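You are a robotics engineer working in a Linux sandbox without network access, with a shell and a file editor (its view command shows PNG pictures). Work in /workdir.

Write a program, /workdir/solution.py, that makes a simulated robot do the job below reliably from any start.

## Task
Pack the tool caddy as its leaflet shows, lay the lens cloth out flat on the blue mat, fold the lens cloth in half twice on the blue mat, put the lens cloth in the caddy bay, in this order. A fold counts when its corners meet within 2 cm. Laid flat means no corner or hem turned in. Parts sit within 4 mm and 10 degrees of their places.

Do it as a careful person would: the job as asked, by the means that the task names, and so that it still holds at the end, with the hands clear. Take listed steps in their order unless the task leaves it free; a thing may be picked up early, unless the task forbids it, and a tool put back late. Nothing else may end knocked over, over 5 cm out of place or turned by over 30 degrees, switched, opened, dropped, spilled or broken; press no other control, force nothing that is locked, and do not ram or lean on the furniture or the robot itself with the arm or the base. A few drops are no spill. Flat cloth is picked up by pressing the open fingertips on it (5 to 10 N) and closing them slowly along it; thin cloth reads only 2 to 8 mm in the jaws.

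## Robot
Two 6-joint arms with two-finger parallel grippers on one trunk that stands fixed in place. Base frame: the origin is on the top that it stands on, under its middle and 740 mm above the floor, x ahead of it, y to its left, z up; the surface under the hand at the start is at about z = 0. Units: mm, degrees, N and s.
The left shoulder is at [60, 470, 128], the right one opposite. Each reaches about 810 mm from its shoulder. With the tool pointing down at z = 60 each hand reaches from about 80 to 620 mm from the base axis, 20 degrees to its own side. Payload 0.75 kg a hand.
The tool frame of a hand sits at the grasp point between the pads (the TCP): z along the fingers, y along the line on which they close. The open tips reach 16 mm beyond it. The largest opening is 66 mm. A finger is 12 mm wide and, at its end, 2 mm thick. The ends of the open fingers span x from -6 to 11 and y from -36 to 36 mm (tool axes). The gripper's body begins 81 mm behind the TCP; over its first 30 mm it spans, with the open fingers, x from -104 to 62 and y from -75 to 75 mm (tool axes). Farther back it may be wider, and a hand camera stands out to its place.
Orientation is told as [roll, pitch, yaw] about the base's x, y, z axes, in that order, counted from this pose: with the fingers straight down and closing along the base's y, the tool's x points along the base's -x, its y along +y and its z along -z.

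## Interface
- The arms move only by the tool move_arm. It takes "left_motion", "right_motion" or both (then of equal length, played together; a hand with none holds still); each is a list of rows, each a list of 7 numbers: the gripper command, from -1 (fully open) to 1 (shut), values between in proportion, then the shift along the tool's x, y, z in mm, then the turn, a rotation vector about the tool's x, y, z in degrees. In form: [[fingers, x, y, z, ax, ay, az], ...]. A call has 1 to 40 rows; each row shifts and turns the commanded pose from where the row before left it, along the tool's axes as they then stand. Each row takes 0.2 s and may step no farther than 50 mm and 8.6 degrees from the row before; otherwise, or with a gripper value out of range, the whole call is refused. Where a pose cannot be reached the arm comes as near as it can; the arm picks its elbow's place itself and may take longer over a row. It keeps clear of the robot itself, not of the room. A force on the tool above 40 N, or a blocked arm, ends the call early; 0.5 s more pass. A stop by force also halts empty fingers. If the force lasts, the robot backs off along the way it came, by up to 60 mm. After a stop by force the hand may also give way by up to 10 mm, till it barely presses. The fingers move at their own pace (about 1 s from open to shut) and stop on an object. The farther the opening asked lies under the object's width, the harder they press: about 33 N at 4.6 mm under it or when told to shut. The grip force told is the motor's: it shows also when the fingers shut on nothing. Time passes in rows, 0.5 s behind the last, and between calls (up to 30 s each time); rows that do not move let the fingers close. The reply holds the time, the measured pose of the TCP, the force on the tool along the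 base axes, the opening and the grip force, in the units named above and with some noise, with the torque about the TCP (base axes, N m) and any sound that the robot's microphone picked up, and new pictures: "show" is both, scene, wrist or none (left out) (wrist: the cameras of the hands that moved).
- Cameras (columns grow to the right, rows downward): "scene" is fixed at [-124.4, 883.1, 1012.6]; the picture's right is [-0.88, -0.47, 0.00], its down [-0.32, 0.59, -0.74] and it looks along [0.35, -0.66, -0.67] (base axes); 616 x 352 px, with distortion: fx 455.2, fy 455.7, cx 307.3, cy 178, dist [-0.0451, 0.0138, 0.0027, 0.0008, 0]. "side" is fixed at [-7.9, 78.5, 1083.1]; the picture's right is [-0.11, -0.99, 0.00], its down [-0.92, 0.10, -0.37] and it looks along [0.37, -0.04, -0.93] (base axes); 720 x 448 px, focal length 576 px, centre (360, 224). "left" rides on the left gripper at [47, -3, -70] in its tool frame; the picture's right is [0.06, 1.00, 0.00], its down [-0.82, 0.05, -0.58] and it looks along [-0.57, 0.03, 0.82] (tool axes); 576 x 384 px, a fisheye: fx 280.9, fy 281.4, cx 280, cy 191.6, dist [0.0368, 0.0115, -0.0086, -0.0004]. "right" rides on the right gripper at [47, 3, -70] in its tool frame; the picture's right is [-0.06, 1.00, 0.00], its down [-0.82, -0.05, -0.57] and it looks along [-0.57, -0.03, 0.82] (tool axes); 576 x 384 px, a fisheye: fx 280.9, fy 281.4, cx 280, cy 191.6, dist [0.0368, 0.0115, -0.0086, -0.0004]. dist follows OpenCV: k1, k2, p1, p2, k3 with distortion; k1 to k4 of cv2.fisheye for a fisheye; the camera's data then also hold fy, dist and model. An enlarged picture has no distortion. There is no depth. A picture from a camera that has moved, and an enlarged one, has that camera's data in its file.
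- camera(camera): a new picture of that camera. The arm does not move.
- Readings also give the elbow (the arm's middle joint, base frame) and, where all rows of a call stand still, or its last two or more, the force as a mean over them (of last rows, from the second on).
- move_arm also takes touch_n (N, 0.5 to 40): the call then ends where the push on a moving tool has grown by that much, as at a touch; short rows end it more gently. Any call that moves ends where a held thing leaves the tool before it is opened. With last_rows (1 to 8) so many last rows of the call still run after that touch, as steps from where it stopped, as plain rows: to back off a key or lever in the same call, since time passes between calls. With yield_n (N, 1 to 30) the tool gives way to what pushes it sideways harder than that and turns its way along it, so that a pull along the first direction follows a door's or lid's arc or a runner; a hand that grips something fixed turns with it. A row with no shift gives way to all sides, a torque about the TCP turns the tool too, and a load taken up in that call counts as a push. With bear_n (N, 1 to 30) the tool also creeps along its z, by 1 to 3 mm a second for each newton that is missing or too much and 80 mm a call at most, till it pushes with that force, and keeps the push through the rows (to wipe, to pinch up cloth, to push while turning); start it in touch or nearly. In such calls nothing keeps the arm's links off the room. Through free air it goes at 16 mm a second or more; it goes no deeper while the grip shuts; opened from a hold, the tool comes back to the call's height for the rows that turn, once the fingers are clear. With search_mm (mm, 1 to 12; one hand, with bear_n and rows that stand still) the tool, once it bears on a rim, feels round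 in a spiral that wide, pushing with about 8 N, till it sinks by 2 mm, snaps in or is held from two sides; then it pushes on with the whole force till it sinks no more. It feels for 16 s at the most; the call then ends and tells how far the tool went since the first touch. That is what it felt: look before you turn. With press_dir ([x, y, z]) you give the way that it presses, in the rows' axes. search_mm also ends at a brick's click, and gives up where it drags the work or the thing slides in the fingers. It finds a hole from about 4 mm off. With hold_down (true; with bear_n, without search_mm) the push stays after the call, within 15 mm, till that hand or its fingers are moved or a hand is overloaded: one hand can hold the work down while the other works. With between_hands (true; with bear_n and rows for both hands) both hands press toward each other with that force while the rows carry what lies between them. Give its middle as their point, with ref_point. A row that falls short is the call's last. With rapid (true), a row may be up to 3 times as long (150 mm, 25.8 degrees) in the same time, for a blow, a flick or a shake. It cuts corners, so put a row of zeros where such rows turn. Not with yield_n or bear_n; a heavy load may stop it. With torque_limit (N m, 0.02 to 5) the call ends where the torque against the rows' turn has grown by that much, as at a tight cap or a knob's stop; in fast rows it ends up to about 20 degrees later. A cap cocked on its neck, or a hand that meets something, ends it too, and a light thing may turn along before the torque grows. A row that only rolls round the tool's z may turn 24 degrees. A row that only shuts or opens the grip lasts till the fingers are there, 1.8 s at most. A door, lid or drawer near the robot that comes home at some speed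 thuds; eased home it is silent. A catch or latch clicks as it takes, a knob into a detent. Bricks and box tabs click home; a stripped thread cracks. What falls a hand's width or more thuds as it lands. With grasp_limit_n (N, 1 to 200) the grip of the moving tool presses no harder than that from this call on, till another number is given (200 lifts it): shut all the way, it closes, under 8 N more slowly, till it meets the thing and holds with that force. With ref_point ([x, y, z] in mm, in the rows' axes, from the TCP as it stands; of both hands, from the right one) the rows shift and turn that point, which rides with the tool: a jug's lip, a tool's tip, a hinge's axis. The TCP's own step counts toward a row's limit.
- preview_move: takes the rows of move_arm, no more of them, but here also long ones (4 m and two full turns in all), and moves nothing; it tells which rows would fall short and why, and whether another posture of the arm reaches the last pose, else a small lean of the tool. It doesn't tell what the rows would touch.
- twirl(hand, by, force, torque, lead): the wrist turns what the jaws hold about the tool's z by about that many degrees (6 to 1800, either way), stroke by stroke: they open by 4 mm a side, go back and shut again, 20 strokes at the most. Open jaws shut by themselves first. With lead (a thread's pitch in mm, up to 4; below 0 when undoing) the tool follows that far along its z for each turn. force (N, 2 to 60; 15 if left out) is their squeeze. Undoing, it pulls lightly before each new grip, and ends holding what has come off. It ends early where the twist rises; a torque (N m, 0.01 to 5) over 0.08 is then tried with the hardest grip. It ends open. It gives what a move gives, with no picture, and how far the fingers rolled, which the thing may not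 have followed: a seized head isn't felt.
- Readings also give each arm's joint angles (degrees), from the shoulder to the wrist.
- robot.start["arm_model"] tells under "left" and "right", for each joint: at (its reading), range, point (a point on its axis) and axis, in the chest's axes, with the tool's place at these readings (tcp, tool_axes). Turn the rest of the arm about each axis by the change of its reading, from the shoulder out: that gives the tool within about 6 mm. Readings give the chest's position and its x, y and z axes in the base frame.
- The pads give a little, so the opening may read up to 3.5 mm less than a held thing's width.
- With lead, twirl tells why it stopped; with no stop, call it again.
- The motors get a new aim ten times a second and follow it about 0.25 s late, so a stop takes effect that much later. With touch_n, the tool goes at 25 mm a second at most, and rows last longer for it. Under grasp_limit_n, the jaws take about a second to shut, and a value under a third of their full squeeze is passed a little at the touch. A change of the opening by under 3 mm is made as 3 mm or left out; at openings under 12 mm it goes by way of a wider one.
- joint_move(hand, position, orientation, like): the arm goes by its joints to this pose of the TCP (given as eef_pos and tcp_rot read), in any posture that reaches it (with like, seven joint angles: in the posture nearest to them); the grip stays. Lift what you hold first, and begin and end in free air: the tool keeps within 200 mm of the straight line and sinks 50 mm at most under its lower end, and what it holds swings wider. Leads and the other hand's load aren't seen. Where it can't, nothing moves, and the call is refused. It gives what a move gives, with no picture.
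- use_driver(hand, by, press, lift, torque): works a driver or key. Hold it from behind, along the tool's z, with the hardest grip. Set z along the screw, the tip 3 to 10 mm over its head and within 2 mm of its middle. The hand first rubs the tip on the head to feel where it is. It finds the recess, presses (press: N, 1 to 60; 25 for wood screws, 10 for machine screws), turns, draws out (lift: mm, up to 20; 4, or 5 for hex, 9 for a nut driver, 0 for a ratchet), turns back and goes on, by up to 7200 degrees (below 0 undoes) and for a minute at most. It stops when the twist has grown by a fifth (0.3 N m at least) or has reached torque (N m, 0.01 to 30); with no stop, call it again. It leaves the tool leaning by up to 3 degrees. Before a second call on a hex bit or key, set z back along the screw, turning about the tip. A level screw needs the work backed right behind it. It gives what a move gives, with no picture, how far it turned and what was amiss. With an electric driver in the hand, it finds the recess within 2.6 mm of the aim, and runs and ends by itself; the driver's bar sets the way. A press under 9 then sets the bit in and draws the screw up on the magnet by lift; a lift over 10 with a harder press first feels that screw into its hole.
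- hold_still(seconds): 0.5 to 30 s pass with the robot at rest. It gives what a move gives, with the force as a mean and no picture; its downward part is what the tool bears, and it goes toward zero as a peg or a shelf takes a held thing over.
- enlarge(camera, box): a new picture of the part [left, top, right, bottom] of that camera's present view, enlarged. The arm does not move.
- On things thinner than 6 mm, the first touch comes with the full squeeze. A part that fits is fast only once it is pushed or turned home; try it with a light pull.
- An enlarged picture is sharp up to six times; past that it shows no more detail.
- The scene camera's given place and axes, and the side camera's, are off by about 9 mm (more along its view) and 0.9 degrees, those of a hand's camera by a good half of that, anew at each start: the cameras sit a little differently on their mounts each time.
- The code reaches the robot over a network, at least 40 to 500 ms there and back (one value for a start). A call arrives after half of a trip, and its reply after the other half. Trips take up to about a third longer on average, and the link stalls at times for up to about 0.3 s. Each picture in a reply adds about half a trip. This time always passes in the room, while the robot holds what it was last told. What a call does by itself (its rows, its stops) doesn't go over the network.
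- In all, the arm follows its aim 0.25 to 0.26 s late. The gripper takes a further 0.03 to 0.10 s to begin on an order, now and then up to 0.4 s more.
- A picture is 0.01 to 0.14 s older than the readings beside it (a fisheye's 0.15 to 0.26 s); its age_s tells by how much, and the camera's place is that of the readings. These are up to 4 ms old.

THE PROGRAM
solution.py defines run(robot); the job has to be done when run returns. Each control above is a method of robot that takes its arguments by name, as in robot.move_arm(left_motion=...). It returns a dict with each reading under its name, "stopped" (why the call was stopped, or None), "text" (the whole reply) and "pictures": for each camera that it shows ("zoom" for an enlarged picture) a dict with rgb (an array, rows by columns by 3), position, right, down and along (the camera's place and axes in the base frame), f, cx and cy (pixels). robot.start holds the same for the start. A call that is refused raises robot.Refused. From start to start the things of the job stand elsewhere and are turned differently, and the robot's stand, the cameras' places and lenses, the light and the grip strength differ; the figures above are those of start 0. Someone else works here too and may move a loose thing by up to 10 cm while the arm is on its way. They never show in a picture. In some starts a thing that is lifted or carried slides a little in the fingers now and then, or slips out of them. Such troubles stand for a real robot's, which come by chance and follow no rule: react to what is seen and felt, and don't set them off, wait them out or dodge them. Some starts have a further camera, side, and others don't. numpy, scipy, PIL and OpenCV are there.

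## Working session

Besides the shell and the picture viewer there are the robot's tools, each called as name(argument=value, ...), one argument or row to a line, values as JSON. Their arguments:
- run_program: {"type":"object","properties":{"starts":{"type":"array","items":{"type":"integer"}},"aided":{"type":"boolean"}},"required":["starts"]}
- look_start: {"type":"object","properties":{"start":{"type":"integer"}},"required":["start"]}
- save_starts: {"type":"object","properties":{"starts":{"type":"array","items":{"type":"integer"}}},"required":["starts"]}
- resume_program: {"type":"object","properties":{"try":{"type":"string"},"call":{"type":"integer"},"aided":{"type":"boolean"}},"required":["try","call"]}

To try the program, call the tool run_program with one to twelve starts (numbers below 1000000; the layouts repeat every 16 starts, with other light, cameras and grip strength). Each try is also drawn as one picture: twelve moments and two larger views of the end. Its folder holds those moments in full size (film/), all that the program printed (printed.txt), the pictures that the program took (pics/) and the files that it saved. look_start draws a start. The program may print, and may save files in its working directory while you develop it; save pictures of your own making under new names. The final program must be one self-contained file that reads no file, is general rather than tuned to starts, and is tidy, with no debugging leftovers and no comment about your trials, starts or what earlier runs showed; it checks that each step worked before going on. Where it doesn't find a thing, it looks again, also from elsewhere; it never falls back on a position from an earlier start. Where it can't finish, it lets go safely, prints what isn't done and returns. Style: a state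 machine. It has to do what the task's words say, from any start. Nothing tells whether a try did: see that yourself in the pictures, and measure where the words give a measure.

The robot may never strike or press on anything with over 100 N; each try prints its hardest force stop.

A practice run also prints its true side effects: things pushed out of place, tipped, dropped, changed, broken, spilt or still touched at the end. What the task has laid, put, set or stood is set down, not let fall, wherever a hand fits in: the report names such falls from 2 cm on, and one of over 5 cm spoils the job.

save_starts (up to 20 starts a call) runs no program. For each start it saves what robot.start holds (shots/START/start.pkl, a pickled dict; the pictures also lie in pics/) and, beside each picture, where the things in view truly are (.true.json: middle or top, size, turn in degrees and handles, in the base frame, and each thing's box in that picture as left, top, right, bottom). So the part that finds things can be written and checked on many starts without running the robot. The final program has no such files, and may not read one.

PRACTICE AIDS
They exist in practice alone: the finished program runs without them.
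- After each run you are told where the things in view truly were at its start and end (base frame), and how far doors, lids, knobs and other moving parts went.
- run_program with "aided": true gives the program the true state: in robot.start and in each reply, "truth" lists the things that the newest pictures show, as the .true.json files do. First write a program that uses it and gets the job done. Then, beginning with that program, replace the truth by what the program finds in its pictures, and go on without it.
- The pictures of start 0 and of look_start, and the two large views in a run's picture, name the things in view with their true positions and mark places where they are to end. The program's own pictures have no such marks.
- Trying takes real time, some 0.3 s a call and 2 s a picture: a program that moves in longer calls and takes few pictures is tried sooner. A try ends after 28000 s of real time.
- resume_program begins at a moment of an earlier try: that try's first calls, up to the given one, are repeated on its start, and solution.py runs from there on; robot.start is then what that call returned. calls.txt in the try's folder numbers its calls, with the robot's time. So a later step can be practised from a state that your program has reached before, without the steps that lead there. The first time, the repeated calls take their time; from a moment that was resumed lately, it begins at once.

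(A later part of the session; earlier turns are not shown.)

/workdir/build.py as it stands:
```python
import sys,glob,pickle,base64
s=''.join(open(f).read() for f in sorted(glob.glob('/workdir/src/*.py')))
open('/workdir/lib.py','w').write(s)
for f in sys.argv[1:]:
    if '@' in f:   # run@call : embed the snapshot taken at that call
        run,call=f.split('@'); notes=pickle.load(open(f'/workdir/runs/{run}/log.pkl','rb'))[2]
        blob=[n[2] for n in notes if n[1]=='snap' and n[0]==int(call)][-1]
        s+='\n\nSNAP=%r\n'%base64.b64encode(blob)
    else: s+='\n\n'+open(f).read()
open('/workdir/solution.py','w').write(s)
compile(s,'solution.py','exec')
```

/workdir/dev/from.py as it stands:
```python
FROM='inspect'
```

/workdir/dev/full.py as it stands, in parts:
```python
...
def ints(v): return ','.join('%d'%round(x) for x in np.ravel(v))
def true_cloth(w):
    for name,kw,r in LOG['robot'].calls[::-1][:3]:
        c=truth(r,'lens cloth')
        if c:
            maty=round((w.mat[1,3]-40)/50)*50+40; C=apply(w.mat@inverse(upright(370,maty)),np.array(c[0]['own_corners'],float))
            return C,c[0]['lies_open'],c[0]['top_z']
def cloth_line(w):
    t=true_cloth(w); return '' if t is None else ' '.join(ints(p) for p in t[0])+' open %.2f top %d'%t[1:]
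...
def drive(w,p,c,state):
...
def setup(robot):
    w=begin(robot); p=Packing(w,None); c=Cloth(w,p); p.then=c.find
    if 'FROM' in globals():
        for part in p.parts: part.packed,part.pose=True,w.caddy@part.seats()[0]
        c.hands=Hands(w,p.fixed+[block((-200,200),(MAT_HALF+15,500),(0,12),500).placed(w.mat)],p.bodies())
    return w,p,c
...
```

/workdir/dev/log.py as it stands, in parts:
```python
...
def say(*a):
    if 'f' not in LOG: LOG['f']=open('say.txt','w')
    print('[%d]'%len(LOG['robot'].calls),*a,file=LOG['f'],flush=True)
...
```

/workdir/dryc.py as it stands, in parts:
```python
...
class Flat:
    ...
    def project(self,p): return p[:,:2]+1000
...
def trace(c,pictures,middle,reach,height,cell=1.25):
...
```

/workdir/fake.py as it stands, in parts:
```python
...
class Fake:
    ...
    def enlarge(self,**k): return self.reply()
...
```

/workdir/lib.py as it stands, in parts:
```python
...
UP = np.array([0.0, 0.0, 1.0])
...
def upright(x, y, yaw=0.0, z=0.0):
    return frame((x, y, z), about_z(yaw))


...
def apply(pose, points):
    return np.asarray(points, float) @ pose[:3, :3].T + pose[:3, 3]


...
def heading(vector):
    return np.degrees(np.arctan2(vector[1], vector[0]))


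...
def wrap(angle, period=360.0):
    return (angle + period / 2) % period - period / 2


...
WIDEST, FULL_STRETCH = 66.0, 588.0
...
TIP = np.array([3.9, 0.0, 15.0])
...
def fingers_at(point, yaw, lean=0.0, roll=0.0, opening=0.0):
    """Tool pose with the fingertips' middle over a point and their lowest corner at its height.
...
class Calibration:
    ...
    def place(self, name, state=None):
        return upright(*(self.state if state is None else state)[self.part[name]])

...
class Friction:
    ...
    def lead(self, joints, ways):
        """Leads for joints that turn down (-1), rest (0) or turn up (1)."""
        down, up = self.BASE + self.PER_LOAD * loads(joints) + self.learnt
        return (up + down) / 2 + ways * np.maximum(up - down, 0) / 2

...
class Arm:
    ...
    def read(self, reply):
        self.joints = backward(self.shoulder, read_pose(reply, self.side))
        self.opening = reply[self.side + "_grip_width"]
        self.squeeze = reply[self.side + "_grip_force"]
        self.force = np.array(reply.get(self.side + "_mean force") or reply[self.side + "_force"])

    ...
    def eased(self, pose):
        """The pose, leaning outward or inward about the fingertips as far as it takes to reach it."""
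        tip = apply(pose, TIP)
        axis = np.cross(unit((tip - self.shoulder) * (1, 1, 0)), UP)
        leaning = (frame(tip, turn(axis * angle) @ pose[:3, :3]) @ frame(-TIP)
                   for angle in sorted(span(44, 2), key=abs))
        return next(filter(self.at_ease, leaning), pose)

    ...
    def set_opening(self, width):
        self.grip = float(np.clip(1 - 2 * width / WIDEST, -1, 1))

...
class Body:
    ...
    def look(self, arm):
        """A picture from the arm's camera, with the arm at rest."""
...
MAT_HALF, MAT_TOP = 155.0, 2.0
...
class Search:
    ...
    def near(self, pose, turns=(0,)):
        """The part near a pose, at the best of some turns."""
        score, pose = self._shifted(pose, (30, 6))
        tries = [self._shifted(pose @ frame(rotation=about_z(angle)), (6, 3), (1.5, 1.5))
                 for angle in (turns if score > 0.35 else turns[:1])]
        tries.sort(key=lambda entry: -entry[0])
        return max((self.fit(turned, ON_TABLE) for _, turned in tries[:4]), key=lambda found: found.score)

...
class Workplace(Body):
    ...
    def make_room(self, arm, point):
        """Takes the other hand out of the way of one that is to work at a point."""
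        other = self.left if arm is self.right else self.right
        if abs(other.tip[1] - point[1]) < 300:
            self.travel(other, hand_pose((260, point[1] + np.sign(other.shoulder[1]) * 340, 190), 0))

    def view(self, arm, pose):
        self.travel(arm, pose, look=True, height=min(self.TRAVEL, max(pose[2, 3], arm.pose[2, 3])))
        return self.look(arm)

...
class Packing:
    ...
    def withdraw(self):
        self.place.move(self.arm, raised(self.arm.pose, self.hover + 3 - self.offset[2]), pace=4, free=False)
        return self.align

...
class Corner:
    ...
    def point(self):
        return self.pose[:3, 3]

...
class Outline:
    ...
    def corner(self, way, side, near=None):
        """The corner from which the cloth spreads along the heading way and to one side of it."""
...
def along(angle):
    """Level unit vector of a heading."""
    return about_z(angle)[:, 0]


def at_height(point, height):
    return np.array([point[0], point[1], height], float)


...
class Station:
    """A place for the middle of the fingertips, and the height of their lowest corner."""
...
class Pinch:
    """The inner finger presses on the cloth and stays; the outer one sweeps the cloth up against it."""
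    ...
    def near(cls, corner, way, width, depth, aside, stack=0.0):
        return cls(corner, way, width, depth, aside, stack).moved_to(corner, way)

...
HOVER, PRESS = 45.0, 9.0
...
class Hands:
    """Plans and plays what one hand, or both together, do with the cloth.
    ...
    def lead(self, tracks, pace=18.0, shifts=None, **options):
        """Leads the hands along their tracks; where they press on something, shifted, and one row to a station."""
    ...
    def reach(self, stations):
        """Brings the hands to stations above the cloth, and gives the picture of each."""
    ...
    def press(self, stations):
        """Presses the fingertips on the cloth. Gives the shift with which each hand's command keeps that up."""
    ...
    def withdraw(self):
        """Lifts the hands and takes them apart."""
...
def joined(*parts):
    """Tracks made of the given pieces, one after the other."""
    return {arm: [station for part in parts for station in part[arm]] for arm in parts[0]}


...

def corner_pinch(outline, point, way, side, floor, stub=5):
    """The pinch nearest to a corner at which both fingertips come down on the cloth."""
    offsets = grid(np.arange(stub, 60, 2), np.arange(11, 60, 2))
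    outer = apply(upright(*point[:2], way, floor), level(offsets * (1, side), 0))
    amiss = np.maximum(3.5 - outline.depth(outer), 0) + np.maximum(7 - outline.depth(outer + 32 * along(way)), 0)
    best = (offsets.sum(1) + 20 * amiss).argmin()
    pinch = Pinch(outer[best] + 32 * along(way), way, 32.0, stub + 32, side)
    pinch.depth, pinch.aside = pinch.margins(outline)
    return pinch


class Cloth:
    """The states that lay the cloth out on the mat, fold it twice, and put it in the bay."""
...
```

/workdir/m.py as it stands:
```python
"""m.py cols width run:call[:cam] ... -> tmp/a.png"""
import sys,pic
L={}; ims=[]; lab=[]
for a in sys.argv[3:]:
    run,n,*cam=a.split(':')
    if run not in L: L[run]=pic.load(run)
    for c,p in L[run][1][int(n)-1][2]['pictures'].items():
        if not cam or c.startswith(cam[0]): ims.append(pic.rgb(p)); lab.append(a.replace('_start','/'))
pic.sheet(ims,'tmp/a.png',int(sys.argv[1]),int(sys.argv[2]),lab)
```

```bash
cd /workdir
cat > dev/x2.py <<'EOF'
@dataclass
class Stroke:
    anchor: np.ndarray
    way: float
    rise: float
    def station(self, width, lift=0.0):
        slope = self.rise / max(width, 20.0)
        return Station(self.anchor + along(self.way) * width / 2 + lift * UP, self.way, np.degrees(np.arcsin(slope)), width, firm=True)
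    @property
    def stations(self): return [self.station(12, 30), self.station(12), self.station(WIDEST), self.station(WIDEST, HOVER)]
def iron(h, strokes):
    global PRESS
    h.lead({arm: [s.station(12, 30)] for arm, s in strokes.items()}, 15, look=True)
    PRESS=6.0
    shifts = h.press({arm: s.station(12) for arm, s in strokes.items()})
    PRESS=9.0
    rear=lambda arm: apply(arm.pose, TIP)-along(strokes[arm].way)*arm.opening/2
    before={arm: rear(arm) for arm in strokes}
    h.lead({arm: [s.station(w) for w in np.linspace(12, WIDEST, 13)] for arm, s in strokes.items()}, shifts=shifts, look=True)
    say('    anchor moved', *[(rear(arm)-before[arm]).round(1) for arm in strokes], 'vs plan', *[(rear(arm)-s.anchor).round(1) for arm,s in strokes.items()])
    h.lead({arm: [s.station(WIDEST, HOVER)] for arm, s in strokes.items()}, 8, look=True)
def landing(self, pinches, corners, layers, overshoot=0.0):
    arms = list(pinches)
    way = pinches[arms[0]].way
    way += wrap(heading(np.subtract(*corners.values())) + 90 - way, 180)
    gap = np.linalg.norm(np.subtract(*(pinch.anchor for pinch in pinches.values())))
    width = gap + sum(abs(pinch.aside) for pinch in pinches.values())
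    hem = upright(*np.mean(list(corners.values()), 0)[:2], way)
    tracks, self.strokes = {}, {}
    for arm, pinch in pinches.items():
        at = lambda ahead, z: apply(hem, (overshoot - pinch.depth + ahead, pinch.aside - np.sign(pinch.aside) * width / 2, z))
        low = 7 + 2 * layers
        tracks[arm] = [Station(at(ahead, z), way, roll, opening) for ahead, z, roll, opening in
                       ((-90, 85, 3*layers, 0), (-58, 64, 3*layers, 0), (-20, low + 19, 3*layers, 0), (0, low, 3*layers, 0),
                        (12, low, 0, 22), (18, low + 4, 0, 26), (18, 40, 0, 26))]
        self.strokes[arm] = Stroke(at(pinch.depth - 62, MAT_TOP + 1.1 * layers), way, 0.65 * layers)
    return tracks, {arm: s.stations for arm, s in self.strokes.items()}
def fold_over(self, rising, corners, layers, overshoot=0.0):
    hands = self.hands
    over = {arm: track[:2] for arm, track in self.landing(self.pinches, corners, layers, overshoot)[0].items()}
    hands.lead(joined(rising, over), 16, look=True)
    self.under = dict(corners)
    for arm, pinch in self.pinches.items():
        close = self.trace([self.place.look(arm)], corners[arm], 100, self.outline.height)
        seen = close.corner(pinch.way + 180, -np.sign(pinch.aside), corners[arm])
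        if seen is not None and seen.missing < 8 and np.linalg.norm(seen.point - corners[arm]) < 35:
            say('    second look', ints(seen.point), 'expected', ints(corners[arm]))
            if layers==2: self.under[arm] = seen.point
    down, _ = self.landing(self.pinches, self.under, layers, overshoot)
    hands.lead({arm: track[2:4] for arm, track in down.items()}, 14, look=True)
    hands.lead({arm: track[4:] for arm, track in down.items()}, 8, look=True)
    iron(hands, self.strokes)
    hands.withdraw()
Cloth.landing=landing; Cloth.fold_over=fold_over
def peek(c, arm, point, yaw):
    w=c.place; w.make_room(arm, point); arm.set_opening(WIDEST)
    pose=arm.eased(fingers_at(at_height(point - 50*along(yaw), 28), yaw))
    p=w.view(arm, pose)
    u,v=p.project(point[None])[0]
    w.robot.enlarge(camera=arm.side, box=[int(u-72),int(max(0,v-48)),int(u+72),int(max(0,v-48)+96)])
    say('  peek',ints(point),yaw,int(u),int(v),cloth_line(w))
def trial(robot):
    w,p,c=setup(robot)
    def run_to(state,stop):
        globals()['STOP']=(stop,); drive(w,p,c,state)
    plan=Hands.plan
    Hands.plan=lambda h,*ch,**k: (plan(h,ch[1],**k)+1 if len(ch)==2 else plan(h,*ch,**k))
    run_to(c.inspect,'check_first_fold')
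    C=true_cloth(w)[0]
    peek(c,w.left,C[1],-60); peek(c,w.left,C[0],-110)
    run_to(c.fold_twice,'check_second_fold')
    peek(c,w.left,C[1],-60)
    run_to(c.stow,'check_bay')
EOF
python3 build.py dev/log.py dev/full.py dev/from.py dev/x2.py 027_start1@14; cat dryc.py | head -60
```

```text
"""dry run of the cloth states with a scripted outline"""
from fake import *
import fake,os,time
def room(w):
    w.backdrop=[s.placed(w.caddy) for s in (S.LEAFLET,S.WALL)]; w.right_edge=w.caddy[1,3]-470; return w
S.begin=lambda robot:room(fake.begin(robot)); S.Logged.save=lambda s:0; S.FROM=os.environ.get('FROM','find'); S.Locator.mat=lambda *a:None
class Flat:
    def __init__(self,poly):
        self.camera=frame((300,0,1e5)); im=np.zeros((2000,2000),np.float32); cv2.fillPoly(im,[np.round(np.array(poly)[:,:2]+1000).astype(np.int32)],1); self.colours={'yellow':im}
    def shows(self,p): return np.ones(len(p),bool)
    def project(self,p): return p[:,:2]+1000
def box(x0,x1,y0,y1): return [(x0,y0),(x1,y0),(x1,y1),(x0,y1)]
def trace(c,pictures,middle,reach,height,cell=1.25):
    import inspect
    names=[f.function for f in inspect.stack()]; m=c.place.mat[1,3]; x=370+c.NEAR_HEM
    C=[t for t in c.place.robot.start['truth'] if t['name']=='lens cloth'][0]['own_corners']
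    if 'find' in names or 'fetch' in names and 'take' not in names and c.right.tip[1]<-300 and not getattr(c,'slid',0): poly=C
    elif 'fetch' in names or 'lift' in names and c.tries['lift']==1: c.slid=1; x0={90:126,140:161,190:164}[round(m)]; poly=apply(upright(x0,-183,-55),level([(0,0),(240,0),(240,-150),(0,-200)],0))
    elif 'inspect' in names or 'lift' in names or 'fold_once' in names and 'take' in names or 'smooth' in names: poly=box(x,x+240,m+c.RIGHT_HEM,m+c.RIGHT_HEM+240)
    elif 'fold_once' in names: poly=box(x,x+240,m-200,m+c.FOLDED_HEM)
    elif 'check_first_fold' in names or 'fold_twice' in names: poly=box(x,x+242,m+c.FOLDED_HEM-119,m+c.FOLDED_HEM)
    elif 'check_bay' in names: poly=box(420,540,m-340,m-220)
    else: poly=box(x,x+120,m+c.FOLDED_HEM-119,m+c.FOLDED_HEM)
    if 'fetch' in names: c.slid=1
    return S.Outline([Flat(poly)],middle,reach,height,(),cell)
S.Cloth.trace=trace
fetch=S.Cloth.fetch
def fetch2(c): c.slid=1; return fetch(c)
fetch2.__name__='fetch'; S.Cloth.fetch=fetch2
for s in map(int,sys.argv[1:]):
    print('=====',s); S.LOG['f']=open(f'tmp/dry{s}.txt','w'); S.run(Fake(s))
```

```bash
cd /workdir; python3 build.py dev/log.py dev/full.py dev/x2.py; sed -i 's/^    peek(c,w.left/    if "SNAP" in globals(): peek(c,w.left/' dev/x2.py; python3 build.py dev/log.py dev/full.py dev/x2.py; FROM=inspect python3 dryc.py 1 7 0 2>&1 | tail -20; for s in 1 7 0; do grep -E "plan|FAILED|why|Error|REACH" tmp/dry$s.txt | cut -c1-200; done
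```

```text
===== 1
{} 71
{} 127
{} 174
===== 7
{} 70
{} 131
{} 178
===== 0
(choice[0] for choice in choices))
  File "/workdir/solution.py", line 2770, in <lambda>
    Hands.plan=lambda h,*ch,**k: (plan(h,ch[1],**k)+1 if len(ch)==2 else plan(h,*ch,**k))
                                  ~~~~~~~~~~~~~~~~~^~
TypeError: unsupported operand type(s) for +: 'NoneType' and 'int'

[1]   plan 0 [('r', 1, -8), ('l', -1, 28)]
[17]     anchor moved [-0.  0. -0.] [-0.  0.  0.] vs plan [-0.  -0.  -2.2] [-0.   0.  -2.2]
[21]   plan 0 [('l', -1, -20), ('r', 1, -12)]
[37]     anchor moved [ 0.  -0.   0.5] [ 0. -0.  0.] vs plan [-0.  -0.  -3.9] [-0.   0.  -4.4]
[41]   plan 0 [('r', -1, 4)]
[1]   plan 0 [('r', 1, -8), ('l', 1, -8)]
[18]     anchor moved [-0.  0.  0.] [-0.  0.  0.] vs plan [ 0.   0.  -2.2] [ 0.  -0.  -2.2]
[22]   plan 0 [('l', -1, -8), ('r', -1, 28)]
[39]     anchor moved [-0.  0.  0.] [-0.  0.  0.] vs plan [-0.   0.  -4.4] [ 0.   0.  -4.4]
[43]   plan 0 [('r', -1, 20)]
[1]   plan None False
[1]   why right 1 -36..4 -36..-12 -40..-4 -40..40 -40..40 -40..40 -40..40 -40..40 -40..40 -40..40 -40..40 -40..40 -40..-20 -36..-12 reach reach
[1]   why right -1 0..40 12..40 8..40 -40..40 -40..40 -40..40 -40..40 -40..40 -40..40 -40..40 -40..40 -36..40 20..40 16..40 reach reach
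[1]   why pts 239,78,2 239,94,2 239,78,47 239,84,55 239,4,90 239,35,85 239,67,64 239,105,30 239,125,11 239,137,11 239,143,15 239,143,40 239,109,34 239,109,4 239,136,4 239,136,49
[1]   why left 1 -36..8 -36..12 -40..4 -40..40 -40..28 -40..28 -40..36 -40..40 -40..40 -40..40 -40..40 -40..40 -40..8 -36..12 -40..20 -40..16
[1]   why left -1 -4..40 -8..40 -4..40 -40..40 -24..40 -28..40 -36..40 -40..40 -40..40 -40..40 -40..40 -40..40 -8..40 -8..40 -20..40 -16..40
[1]   why pts 457,78,2 457,94,2 457,78,47 457,84,55 457,4,90 457,35,85 457,67,64 457,105,30 457,125,11 457,137,11 457,143,15 457,143,40 457,109,34 457,109,4 457,136,4 457,136,49
    number = self.hands.plan(*(choice[0] for choice in choices))
    Hands.plan=lambda h,*ch,**k: (plan(h,ch[1],**k)+1 if len(ch)==2 else plan(h,*ch,**k))
TypeError: unsupported operand type(s) for +: 'NoneType' and 'int'
```

```bash
cd /workdir; python3 - <<'EOF'
s=open('dev/x2.py').read()
s=s.replace("    return tracks, {arm: s.stations for arm, s in self.strokes.items()}","    return tracks, {arm: [] for arm in tracks}")
s=s.replace("""    iron(hands, self.strokes)
    hands.withdraw()
""","""    hands.withdraw()
    a,b=self.strokes[self.left],self.strokes[self.right]
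    for share in ((0,.5,1) if layers==2 else (0,1)):
        s=replace(a,anchor=a.anchor+share*(b.anchor-a.anchor))
        hands.plan({self.left:s.stations}); self.place.make_room(self.left,s.anchor)
        hands.reach({self.left:s.station(12,HOVER)})
        iron(hands,{self.left:s})
    hands.withdraw()
""")
s=s.replace("    h.lead({arm: [s.station(12, 30)] for arm, s in strokes.items()}, 15, look=True)\n","")
s=s.replace("""    plan=Hands.plan
    Hands.plan=lambda h,*ch,**k: (plan(h,ch[1],**k)+1 if len(ch)==2 else plan(h,*ch,**k))
""","")
open('dev/x2.py','w').write(s)
EOF
python3 build.py dev/log.py dev/full.py dev/x2.py; FROM=inspect python3 dryc.py 1 7 0 2>&1 | tail -20; for s in 1 7 0; do grep -E "plan|FAILED|why|Error|REACH" tmp/dry$s.txt | grep -v anchor | cut -c1-200; done; python3 build.py dev/log.py dev/full.py dev/from.py dev/x2.py 027_start1@14
```

```text
===== 1
{} 111
{} 196
{} 243
===== 7
{} 115
{} 198
{} 245
===== 0
{} 103
{} 184
{} 228
[1]   plan 0 [('l', 1, -8), ('r', 1, -12)]
[13]   plan 0 [('l', -1, 0)]
[21]   plan 0 [('l', -1, 0)]
[28]   plan 0 [('l', -1, 20)]
[37]   plan 0 [('l', -1, -20), ('r', 1, -12)]
[49]   plan 0 [('l', 1, 0)]
[57]   plan 0 [('l', 1, 0)]
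[66]   plan 0 [('r', -1, 4)]
[1]   plan 1 [('r', 1, -4), ('l', 1, -8)]
[14]   plan 0 [('l', -1, 4)]
[22]   plan 0 [('l', -1, 0)]
[29]   plan 0 [('l', -1, 0)]
[38]   plan 0 [('l', -1, -8), ('r', -1, 28)]
[50]   plan 0 [('l', 1, 0)]
[58]   plan 0 [('l', 1, 0)]
[67]   plan 0 [('r', -1, 20)]
[1]   plan 1 [('r', -1, 12), ('l', -1, 0)]
[13]   plan 0 [('l', -1, 0)]
[21]   plan 0 [('l', -1, 0)]
[28]   plan 0 [('l', -1, 0)]
[37]   plan 0 [('l', -1, 0), ('r', -1, 36)]
[49]   plan 0 [('l', 1, 0)]
[57]   plan 0 [('l', 1, 0)]
[66]   plan 0 [('r', -1, 32)]
```

resume_program(
  try="027_start1",
  call=231,
  aided=true,
)

```text
start 1: the program ran to its end; ended at 1006 s after 90 calls; force stops 0; side effects: none; picture: runs/030_start1/film.png
truly, at the start (base frame, mm): solder pump middle [423.0, -408.0, 11.0], turned -97.0 degrees; tip pack middle [538.0, -457.0, 17.0], turned 162.0 degrees; pocket multimeter middle [241.0, -380.0, 15.0], turned -46.0 degrees; meter battery middle [639.0, -443.0, 24.0], turned -21.0 degrees; meter battery middle [577.0, -504.0, 24.0], turned -34.0 degrees; flux bottle middle [545.0, -391.0, 39.0], turned -72.0 degrees; solder spool middle [342.0, -369.0, 15.0], turned 3.0 degrees; tip cleaner middle [347.0, -437.0, 14.0], turned 28.0 degrees; wire spool middle [484.0, -615.0, 17.0], turned 62.0 degrees; wire spool middle [668.0, -599.0, 17.0], turned -53.0 degrees; lens cloth middle [302.0, -583.0, 9.0], its own corners [[179.0, -535.0, 1.0], [191.0, -646.0, 1.0], [429.0, -610.0, 1.0], [415.0, -529.0, 1.0]], 42% lying open; blue mat top [370.0, 90.0, 2.0], turned -90.0 degrees; caddy bay top [482.0, -190.0, 7.0], turned -90.0 degrees; brown mailer right back ear middle [401.0, 452.0, 2.0], turned to 0.0 degrees (shut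 90.0, open 0.0); brown mailer right outer wall middle [320.0, 443.0, 2.0], turned to -0.0 degrees (shut 90.0, open 0.0); brown mailer right lid wing middle [485.0, 462.0, 2.0], turned to 0.0 degrees (shut 90.0, open 0.0)
truly, at the end (base frame, mm): solder pump middle [238.0, -167.0, 23.0], turned -90.0 degrees; tip pack middle [239.0, -268.0, 29.0], turned -90.0 degrees; pocket multimeter middle [293.0, -139.0, 27.0], turned -90.0 degrees; meter battery middle [293.0, -200.0, 36.0], turned -90.0 degrees; meter battery middle [294.0, -232.0, 36.0], turned 90.0 degrees; flux bottle middle [295.0, -268.0, 51.0], turned -23.0 degrees; solder spool middle [362.0, -114.0, 27.0], turned 34.0 degrees; tip cleaner middle [362.0, -169.0, 26.0], turned 57.0 degrees; wire spool middle [361.0, -220.0, 29.0], turned 133.0 degrees; wire spool middle [363.0, -267.0, 29.0], turned -2.0 degrees; lens cloth middle [472.0, -189.0, 12.0], its own corners [[536.0, -138.0, 18.0], [526.0, -121.0, 8.0], [528.0, -120.0, 9.0], [433.0, -212.0, 17.0]], 27% lying open; blue mat top [370.0, 90.0, 2.0], turned -90.0 degrees; caddy bay top [482.0, -190.0, 7.0], turned -90.0 degrees; brown mailer right outer wall middle [320.0, 443.0, 2.0], turned to -0.0 degrees (shut 90.0, open 0.0); brown mailer right wall top middle [320.0, 410.0, 2.0], turned to 0.0 degrees (shut 90.0, open 0.0); brown mailer right inner wall middle [320.0, 378.0, 2.0], turned to 0.0 degrees (shut 90.0, open 0.0)
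truly, parts that move: brown mailer right back ear turns from 90 (shut) to 0 (open) degrees: 0 at the start, 0 to 0 on the way, 0 at the end; brown mailer right outer wall turns from 90 (shut) to 0 (open) degrees: -0 at the start, -0 to -0 on the way, -0 at the end; brown mailer right lid wing turns from 90 (shut) to 0 (open) degrees: 0 at the start, 0 to 0 on the way, 0 at the end; brown mailer right wall top turns from 90 (shut) to 0 (open) degrees: 0 at the start, 0 to 0 on the way, 0 at the end; brown mailer right inner wall turns from 90 (shut) to 0 (open) degrees: 0 at the start, 0 to 0 on the way, 0 at the end
{} 838
{} 953
{} 1006
```

```bash
cd /workdir; grep -v why runs/030_start1/say.txt | cut -c1-200
```

```text
[0] >> inspect
[3]   overview area 1.018 in view 1.00 | true 474,200,3 238,198,6 222,-45,4 465,-49,4 open 0.99 top 9
[3] << inspect lacking 7.7 t=721 cpu=1.4
[3] >> fold_once
[3]   plan 0 [('l', 1, -8), ('r', 1, -12)]
[6]     lead l 232,-25,50 o32.1 F-2,2,-2 r 456,-27,46 o31.8 F-2,-3,-1 | 474,200,3 238,198,6 222,-45,4 465,-49,4 open 0.99 top 9
[6]     fitted [-0.5 -0.5] G39 aside -13
[6]     fitted [-0.5  0. ] G41 aside 9
[9]     press l F-4,10,8 off [ 0.2 -2.6  1.6] tilt [-0.7  0.2] r F-9,-9,11 off [3.  2.4 2.1] tilt [0.8 0.3]
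[11]     lead l 236,-25,19 o1.8 F0,-1,-1 r 454,-21,26 o1.8 F-6,-7,-1 | 470,190,3 233,184,6 222,-31,6 465,-26,11 open 0.89 top 34
[11]     pinch l at 235,-7,2 G39 o1.8 r at 454,-8,2 G41 o1.8
[12]     lead l 242,-31,63 o1.8 F-1,3,-2 r 462,-32,62 o1.8 F-5,-4,-3 | 463,96,3 231,82,6 229,-38,51 474,-35,47 open 0.58 top 73
[12]     second look 229,82,3 expected 233,66,3
[12]     second look 462,93,3 expected 467,67,3
[13]     lead l 239,42,14 o1.8 F-1,2,0 r 459,54,14 o1.8 F2,2,-1 | 462,97,3 230,82,5 227,32,5 472,45,4 open 0.46 top 24
[14]     lead l 241,62,39 o25.8 F2,-2,0 r 460,73,50 o26.1 F1,1,0 | 462,97,3 230,82,4 225,43,5 470,44,7 open 0.47 top 16
[15]   plan 0 [('l', -1, 0)]
[18]     lead l 238,27,50 o11.7 F0,0,0 | 462,97,3 230,82,4 225,43,5 470,44,7 open 0.47 top 16
[21]     press l F-3,7,8 off [ 1.2 -0.7 -0.7] tilt [ 0.4 -0.2]
[22]     lead l 239,49,4 o65.4 F2,-8,2 | 462,97,3 230,82,2 232,94,2 459,38,10 open 0.46 top 22
[22]     anchor moved [-2.1 -3.6  0.1] vs plan [-0.9 -3.9 -0.2]
[23]     lead l 239,53,50 o65.4 F0,0,0 | 462,97,3 230,82,4 229,80,25 462,45,11 open 0.47 top 25
[23]   plan 0 [('l', -1, 0)]
[25]     lead l 349,31,46 o12.3 F4,-7,1 | 462,97,3 230,82,4 229,80,25 462,45,11 open 0.47 top 25
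[28]     press l F-5,9,4 off [ 2.2 -3.7 -0.6] tilt [ 0.2 -0.2]
[29]     lead l 348,54,4 o65.7 F5,-8,2 | 462,97,3 230,82,5 231,90,8 420,8,4 open 0.49 top 18
[29]     anchor moved [-3.  -1.4 -0.3] vs plan [-0.7 -5.1 -0.6]
[30]     lead l 350,59,49 o65.7 F3,-4,0 | 462,97,3 230,82,5 231,90,10 420,8,5 open 0.49 top 18
[30]   plan 0 [('l', -1, 12)]
[32]     lead l 460,36,56 o12.0 F2,-2,1 | 462,97,3 230,82,5 231,90,10 420,8,5 open 0.49 top 18
[35]     press l F-7,8,4 off [ 2.5 -3.8 -0.2] tilt [ 0.8 -0.6]
[36]     lead l 458,58,5 o66.0 F7,-9,3 | 462,97,3 230,82,5 231,90,10 423,6,5 open 0.49 top 19
[36]     anchor moved [-2.1 -2.1 -0.2] vs plan [ 0.5 -5.9  1. ]
[37]     lead l 456,63,48 o66.0 F0,0,-1 | 462,97,3 230,82,5 231,90,10 423,6,5 open 0.49 top 18
[38] << fold_once  t=827 cpu=2.0
[38] >> check_first_fold
[40]   overview area 0.502 in view 1.00 | true 462,97,3 230,82,5 231,90,10 423,6,5 open 0.49 top 18
[40] << check_first_fold shape 342,29 0.8 [245.7 121.8] t=838 cpu=1.4
[42]   peek 230,82,5 -60 278 211 462,97,3 230,82,5 231,90,10 423,6,5 open 0.49 top 18
[44]   peek 462,97,3 -110 277 212 462,97,3 230,82,5 231,90,10 423,6,5 open 0.49 top 18
[44] >> fold_twice
[44]   plan 0 [('l', -1, -16), ('r', 1, -20)]
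[47]     lead l 448,75,50 o38.1 F-2,1,0 r 467,-12,51 o38.1 F2,2,1 | 462,97,3 230,82,5 231,90,10 423,6,5 open 0.49 top 18
[47]     fitted [3. 1.] G28 aside 16
[47]     fitted [-4.4 -4.1] G28 aside -12
[50]     press l F-11,10,9 off [ 0.3 -1.4  0.1] tilt [0.4 0.4] r F-11,-11,7 off [ 1.  -0.6  1.2] tilt [-0.4  0.2]
[52]     lead l 434,75,19 o1.5 F5,-3,0 r 441,-17,14 o1.5 F8,7,0 | 434,95,18 230,82,5 231,90,10 421,4,5 open 0.44 top 33
[52]     pinch l at 434,76,2 G28 o1.5 r at 441,-17,2 G28 o1.5
[53]     lead l 307,65,66 o1.5 F0,1,-1 r 303,-28,67 o1.5 F1,2,0 | 309,84,65 230,82,5 231,91,9 322,-14,13 open 0.29 top 78
[53]     second look 227,84,4 expected 228,84,4
[53]     second look 209,-31,4 expected 219,-33,4
[54]     lead l 251,68,16 o1.5 F-1,0,0 r 245,-25,19 o1.5 F1,1,-1 | 253,86,16 230,82,3 229,90,3 307,-17,13 open 0.26 top 30
[55]     lead l 233,68,42 o26.4 F2,-2,0 r 226,-24,44 o25.8 F1,0,0 | 238,83,14 230,82,3 228,89,3 307,-17,13 open 0.27 top 24
[56]   plan 0 [('l', 1, 0)]
[59]     lead l 278,64,53 o12.3 F1,-3,0 | 238,83,14 230,82,3 228,89,3 307,-17,13 open 0.27 top 24
[62]     press l F-4,7,5 off [ 1.1 -1.1 -2. ] tilt [-0.2 -0.3]
[63]     lead l 257,65,6 o65.7 F4,-6,1 | 242,83,13 230,82,3 229,89,3 308,-18,14 open 0.28 top 25
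[63]     anchor moved [ 3.8 -1.1  0.4] vs plan [ 4.9 -2.2 -0.8]
[64]     lead l 253,68,53 o65.4 F1,-3,1 | 241,83,14 230,82,3 229,89,3 308,-18,14 open 0.28 top 25
[64]   plan 0 [('l', 1, 0)]
[66]     lead l 272,-27,55 o12.6 F-2,3,-1 | 241,83,14 230,82,3 229,89,3 308,-18,14 open 0.28 top 25
[69]     press l F-4,8,1 off [ 1.5 -3.4 -1.9] tilt [-0.2 -0.4]
[70]     lead l 249,-29,5 o66.0 F5,-9,1 | 239,80,15 230,81,3 228,81,3 311,-22,11 open 0.27 top 22
[70]     anchor moved [ 2.4 -0.6  0.1] vs plan [ 4.3 -4.1 -1. ]
[71]     lead l 246,-25,55 o66.0 F-2,5,-2 | 239,81,15 230,81,3 228,82,3 312,-21,13 open 0.27 top 23
[72] << fold_twice  t=938 cpu=1.5
[72] >> check_second_fold
[75]   overview area 0.263 in view 1.00 | true 239,81,15 230,81,3 228,82,3 312,-21,13 open 0.27 top 23
[75] << check_second_fold shape 287,23 1.5 [125.8 122.6] t=953 cpu=0.7
[77]   peek 230,82,5 -60 278 213 239,81,15 230,81,3 228,82,3 312,-21,13 open 0.27 top 23
[77] >> stow
[77]   plan 0 [('r', -1, 12)]
[80]     lead r 347,27,50 o30.0 F-4,-5,-2 | 239,81,15 230,81,3 228,82,3 312,-21,13 open 0.27 top 23
[80]     fitted [-1. -0.] G18 aside 0
[83]     press r F-10,-15,9 off [2.  1.8 1.3] tilt [ 0.3 -0.4]
[85]     lead r 334,23,20 o2.1 F-5,-6,-1 | 241,84,14 230,81,3 228,82,3 310,-21,13 open 0.25 top 28
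[85]     pinch r at 331,24,2 G18 o2.1
[86]     lead r 483,-238,21 o2.1 F0,0,1 | 537,-136,18 527,-119,8 529,-119,9 436,-209,19 open 0.26 top 35
[88] << stow  t=995 cpu=0.3
[88] >> check_bay
[89]   overview area 0.278 in view 1.00 | true 537,-136,18 527,-119,8 529,-118,9 435,-210,17 open 0.27 top 30
[90] << check_bay  t=1006 cpu=0.3
```

```bash
cd /workdir; python3 m.py 4 2000 030_start1:14:l 030_start1:18 030_start1:22 030_start1:25 030_start1:29 030_start1:32 030_start1:40 030_start1:42 030_start1:55:l 030_start1:59 030_start1:63 030_start1:75; cp tmp/a.png tmp/b.png; python3 m.py 3 1800 030_start1:41 030_start1:42 030_start1:43  030_start1:44 030_start1:76 030_start1:77
```

```text
(no output)
```

View /workdir/tmp/b.png

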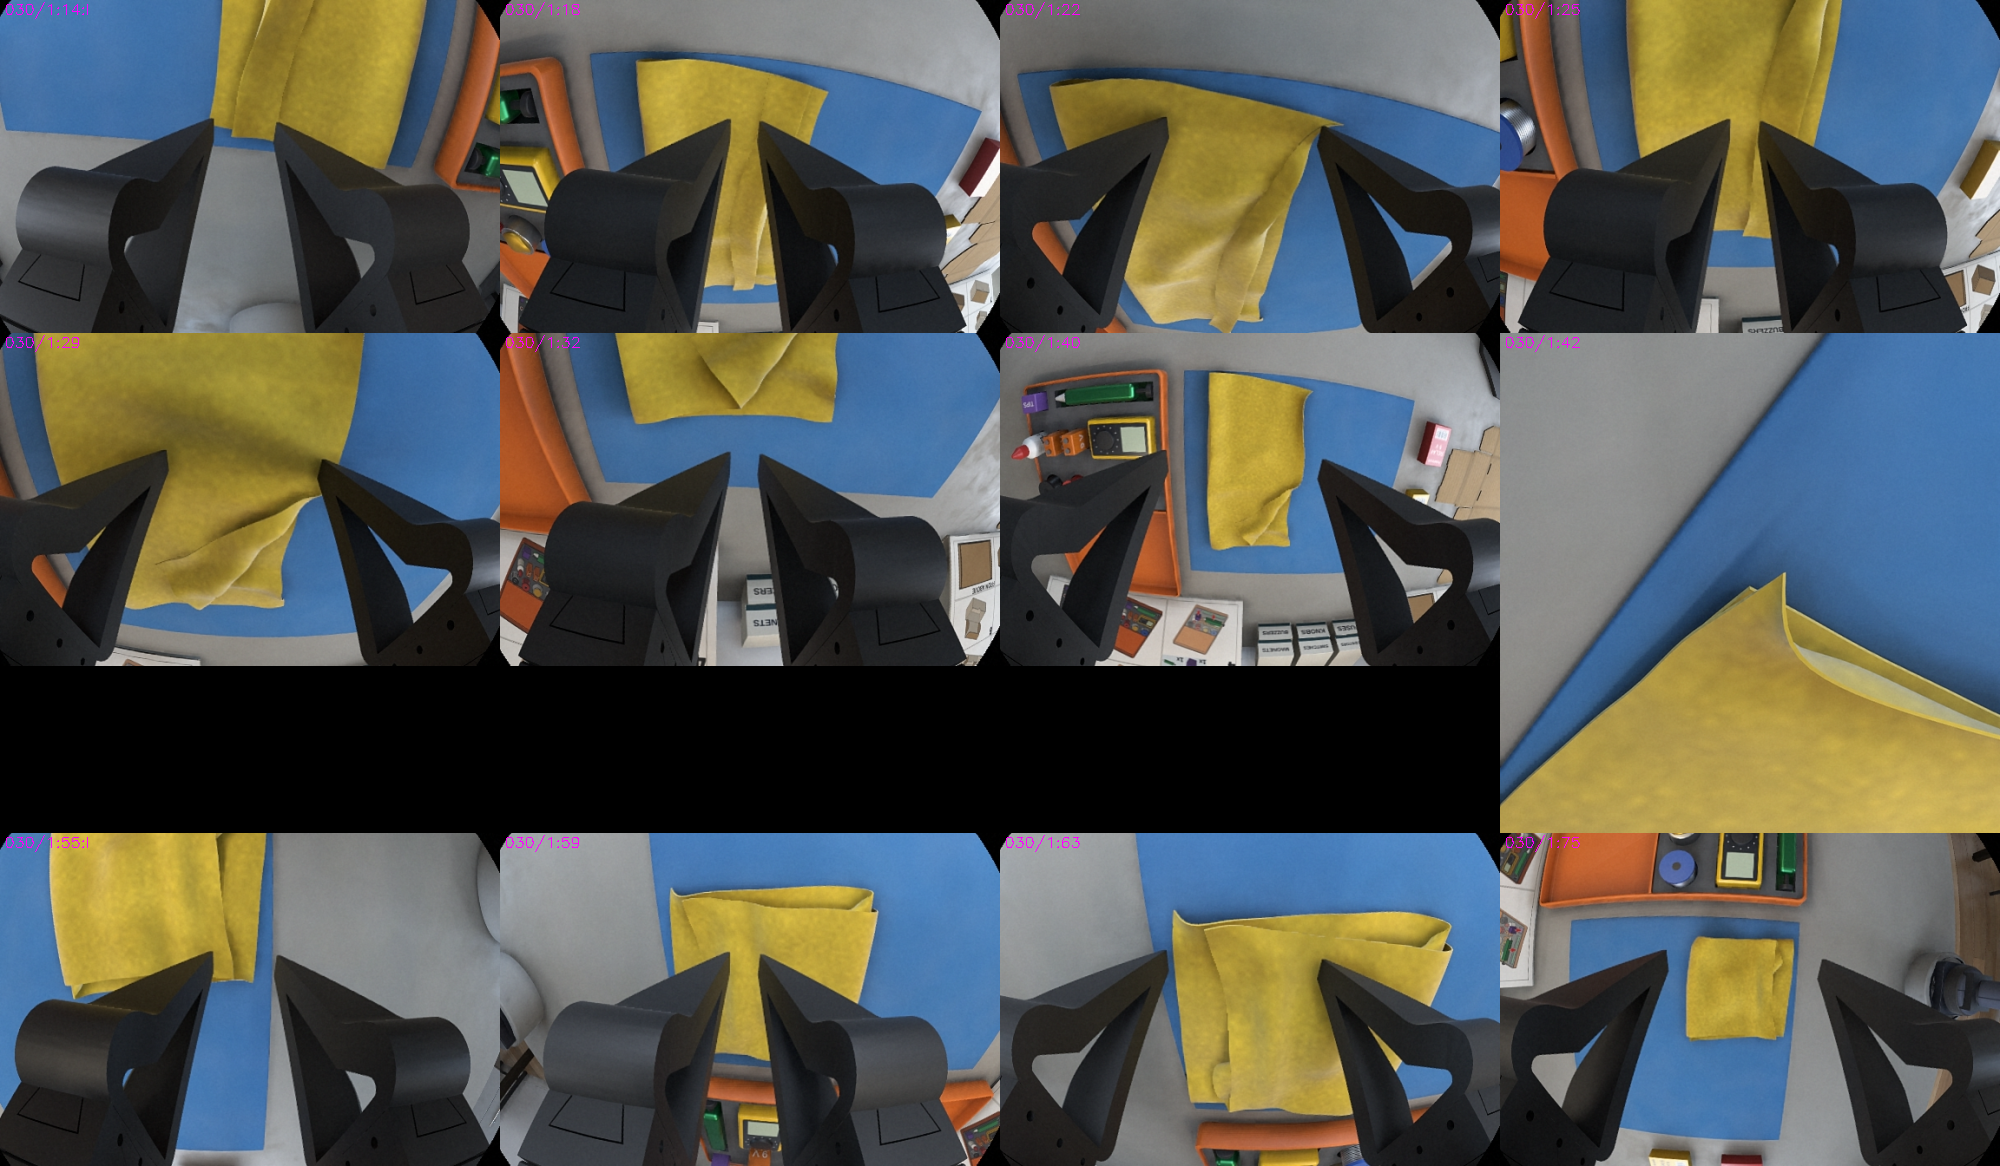

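View /workdir/tmp/a.png

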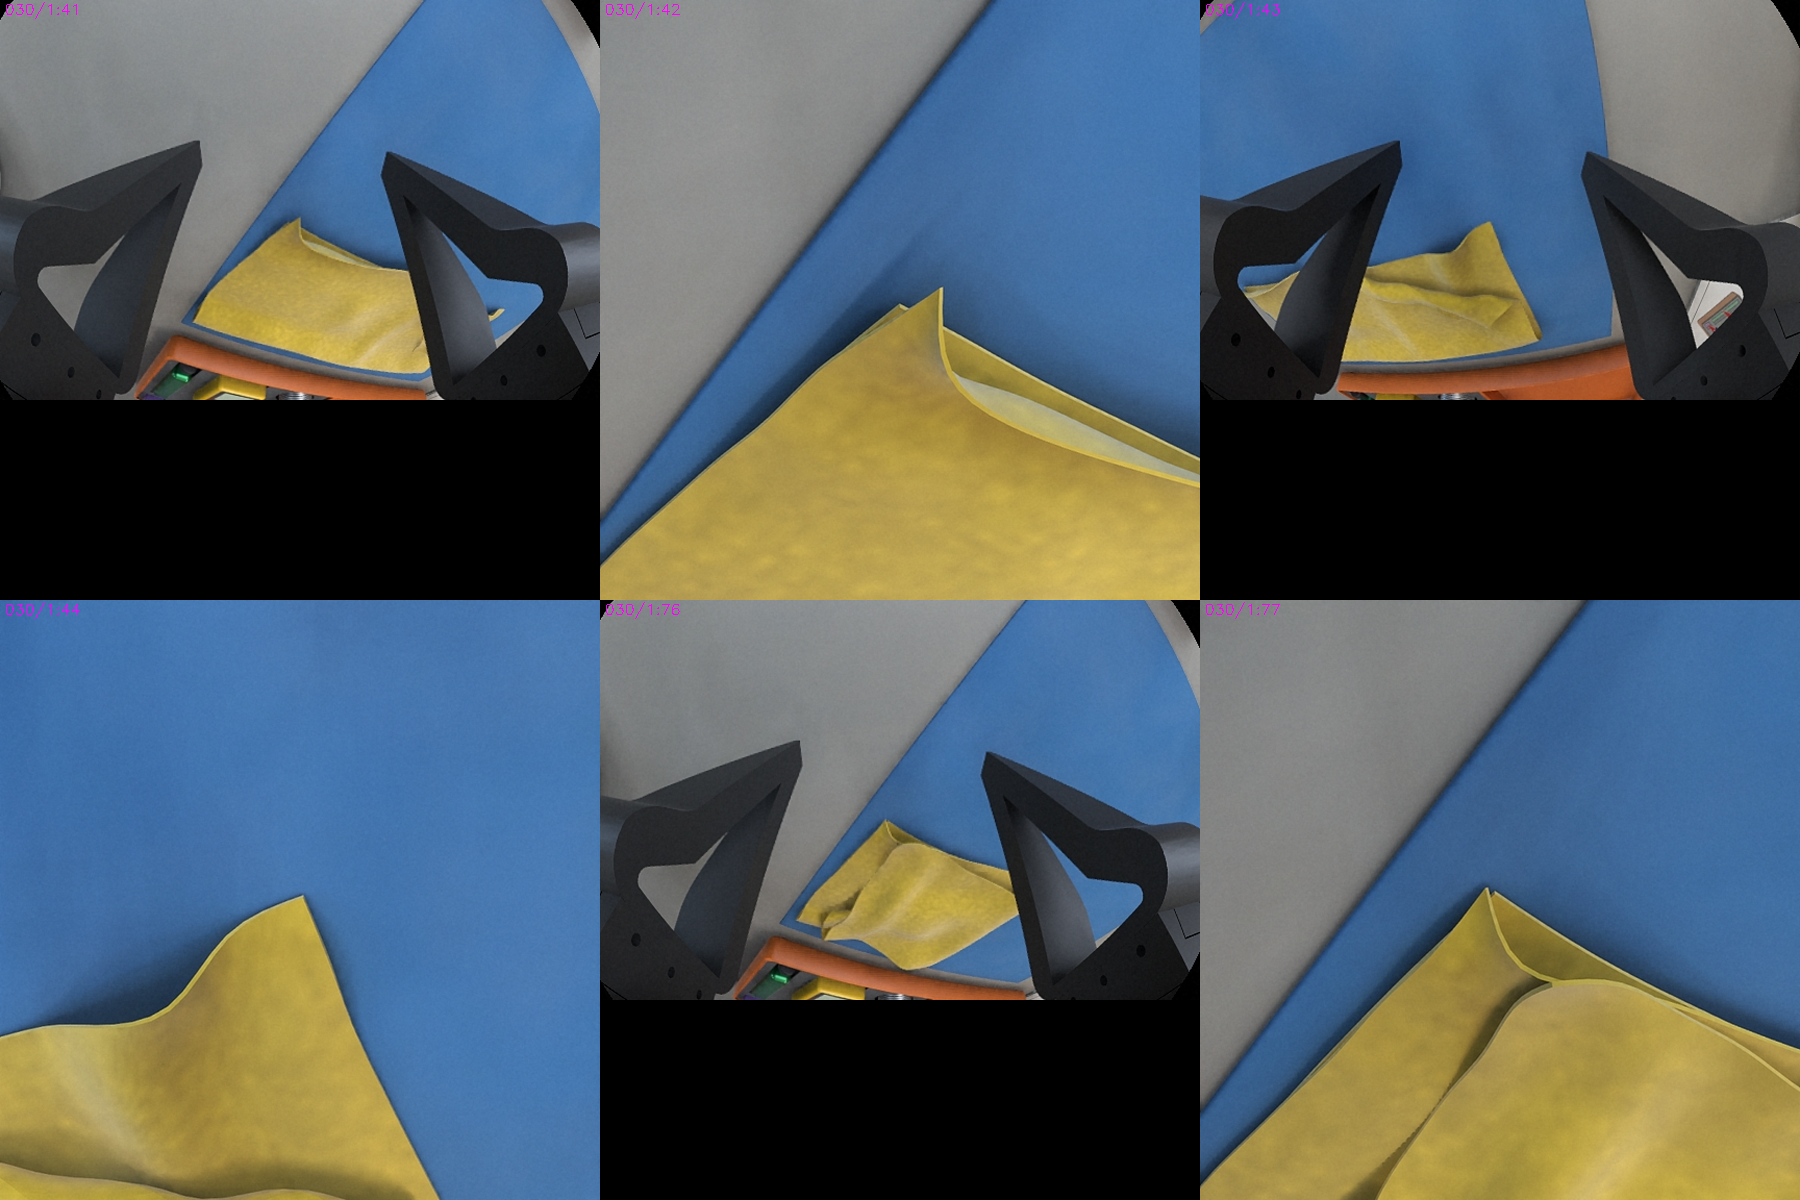

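```bash
cd /workdir
python3 - <<'EOF'
s=open('dev/x2.py').read()
a=s.index("    a,b=self.strokes[self.left]"); b=s.index("Cloth.landing=landing")
s=s[:a]+s[b:]
s+='''
def corner_pinch(outline, point, way, side, floor, stub=5):
    return Pinch.near(at_height(point, floor), way, 36.0, 28.0, 12.0*side, 1.2)
'''
s=s.replace("peek(c,w.left,C[1],-60); peek(c,w.left,C[0],-110)","peek(c,w.left,C[1],120); peek(c,w.left,C[0],70)").replace("peek(c,w.left,C[1],-60)","peek(c,w.left,true_cloth(w)[0][1],135)")
s=s.replace("pose=arm.eased(fingers_at(at_height(point - 50*along(yaw), 28), yaw))","yaw+=180; pose=arm.eased(fingers_at(at_height(point - 50*along(yaw), 28), yaw))")
s=s.replace("yaw+=180; pose=arm.eased(fingers_at(at_height(point - 50*along(yaw), 28), yaw))","yaw+=180; pose=arm.eased(fingers_at(at_height(point - 15*along(yaw), 28), yaw))")
open('dev/x3.py','w').write(s)
EOF
grep -n "peek" dev/x3.py; python3 build.py dev/log.py dev/full.py dev/x3.py; FROM=inspect python3 dryc.py 1 0 2>&1 | tail -20; for s in 1 0; do grep -E "plan|FAILED|why|Error|REACH" tmp/dry$s.txt | grep -v anchor | cut -c1-200; done; python3 build.py dev/log.py dev/full.py dev/from.py dev/x3.py 027_start1@14
```

```text
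53:def peek(c, arm, point, yaw):
59:    say('  peek',ints(point),yaw,int(u),int(v),cloth_line(w))
66:    if "SNAP" in globals(): peek(c,w.left,C[1],120); peek(c,w.left,C[0],70)
68:    if "SNAP" in globals(): peek(c,w.left,true_cloth(w)[0][1],135)
===== 1
{} 60
{} 101
{} 148
===== 0
{} 52
{} 99
{} 146
[1]   plan 0 [('l', 1, 0), ('r', 1, -4)]
[16]   plan 0 [('l', -1, -20), ('r', 1, -12)]
[30]   plan 0 [('r', -1, 4)]
[1]   plan 1 [('r', 1, -4), ('l', 1, 0)]
[15]   plan 0 [('l', -1, 0), ('r', -1, 36)]
[30]   plan 0 [('r', -1, 32)]
```

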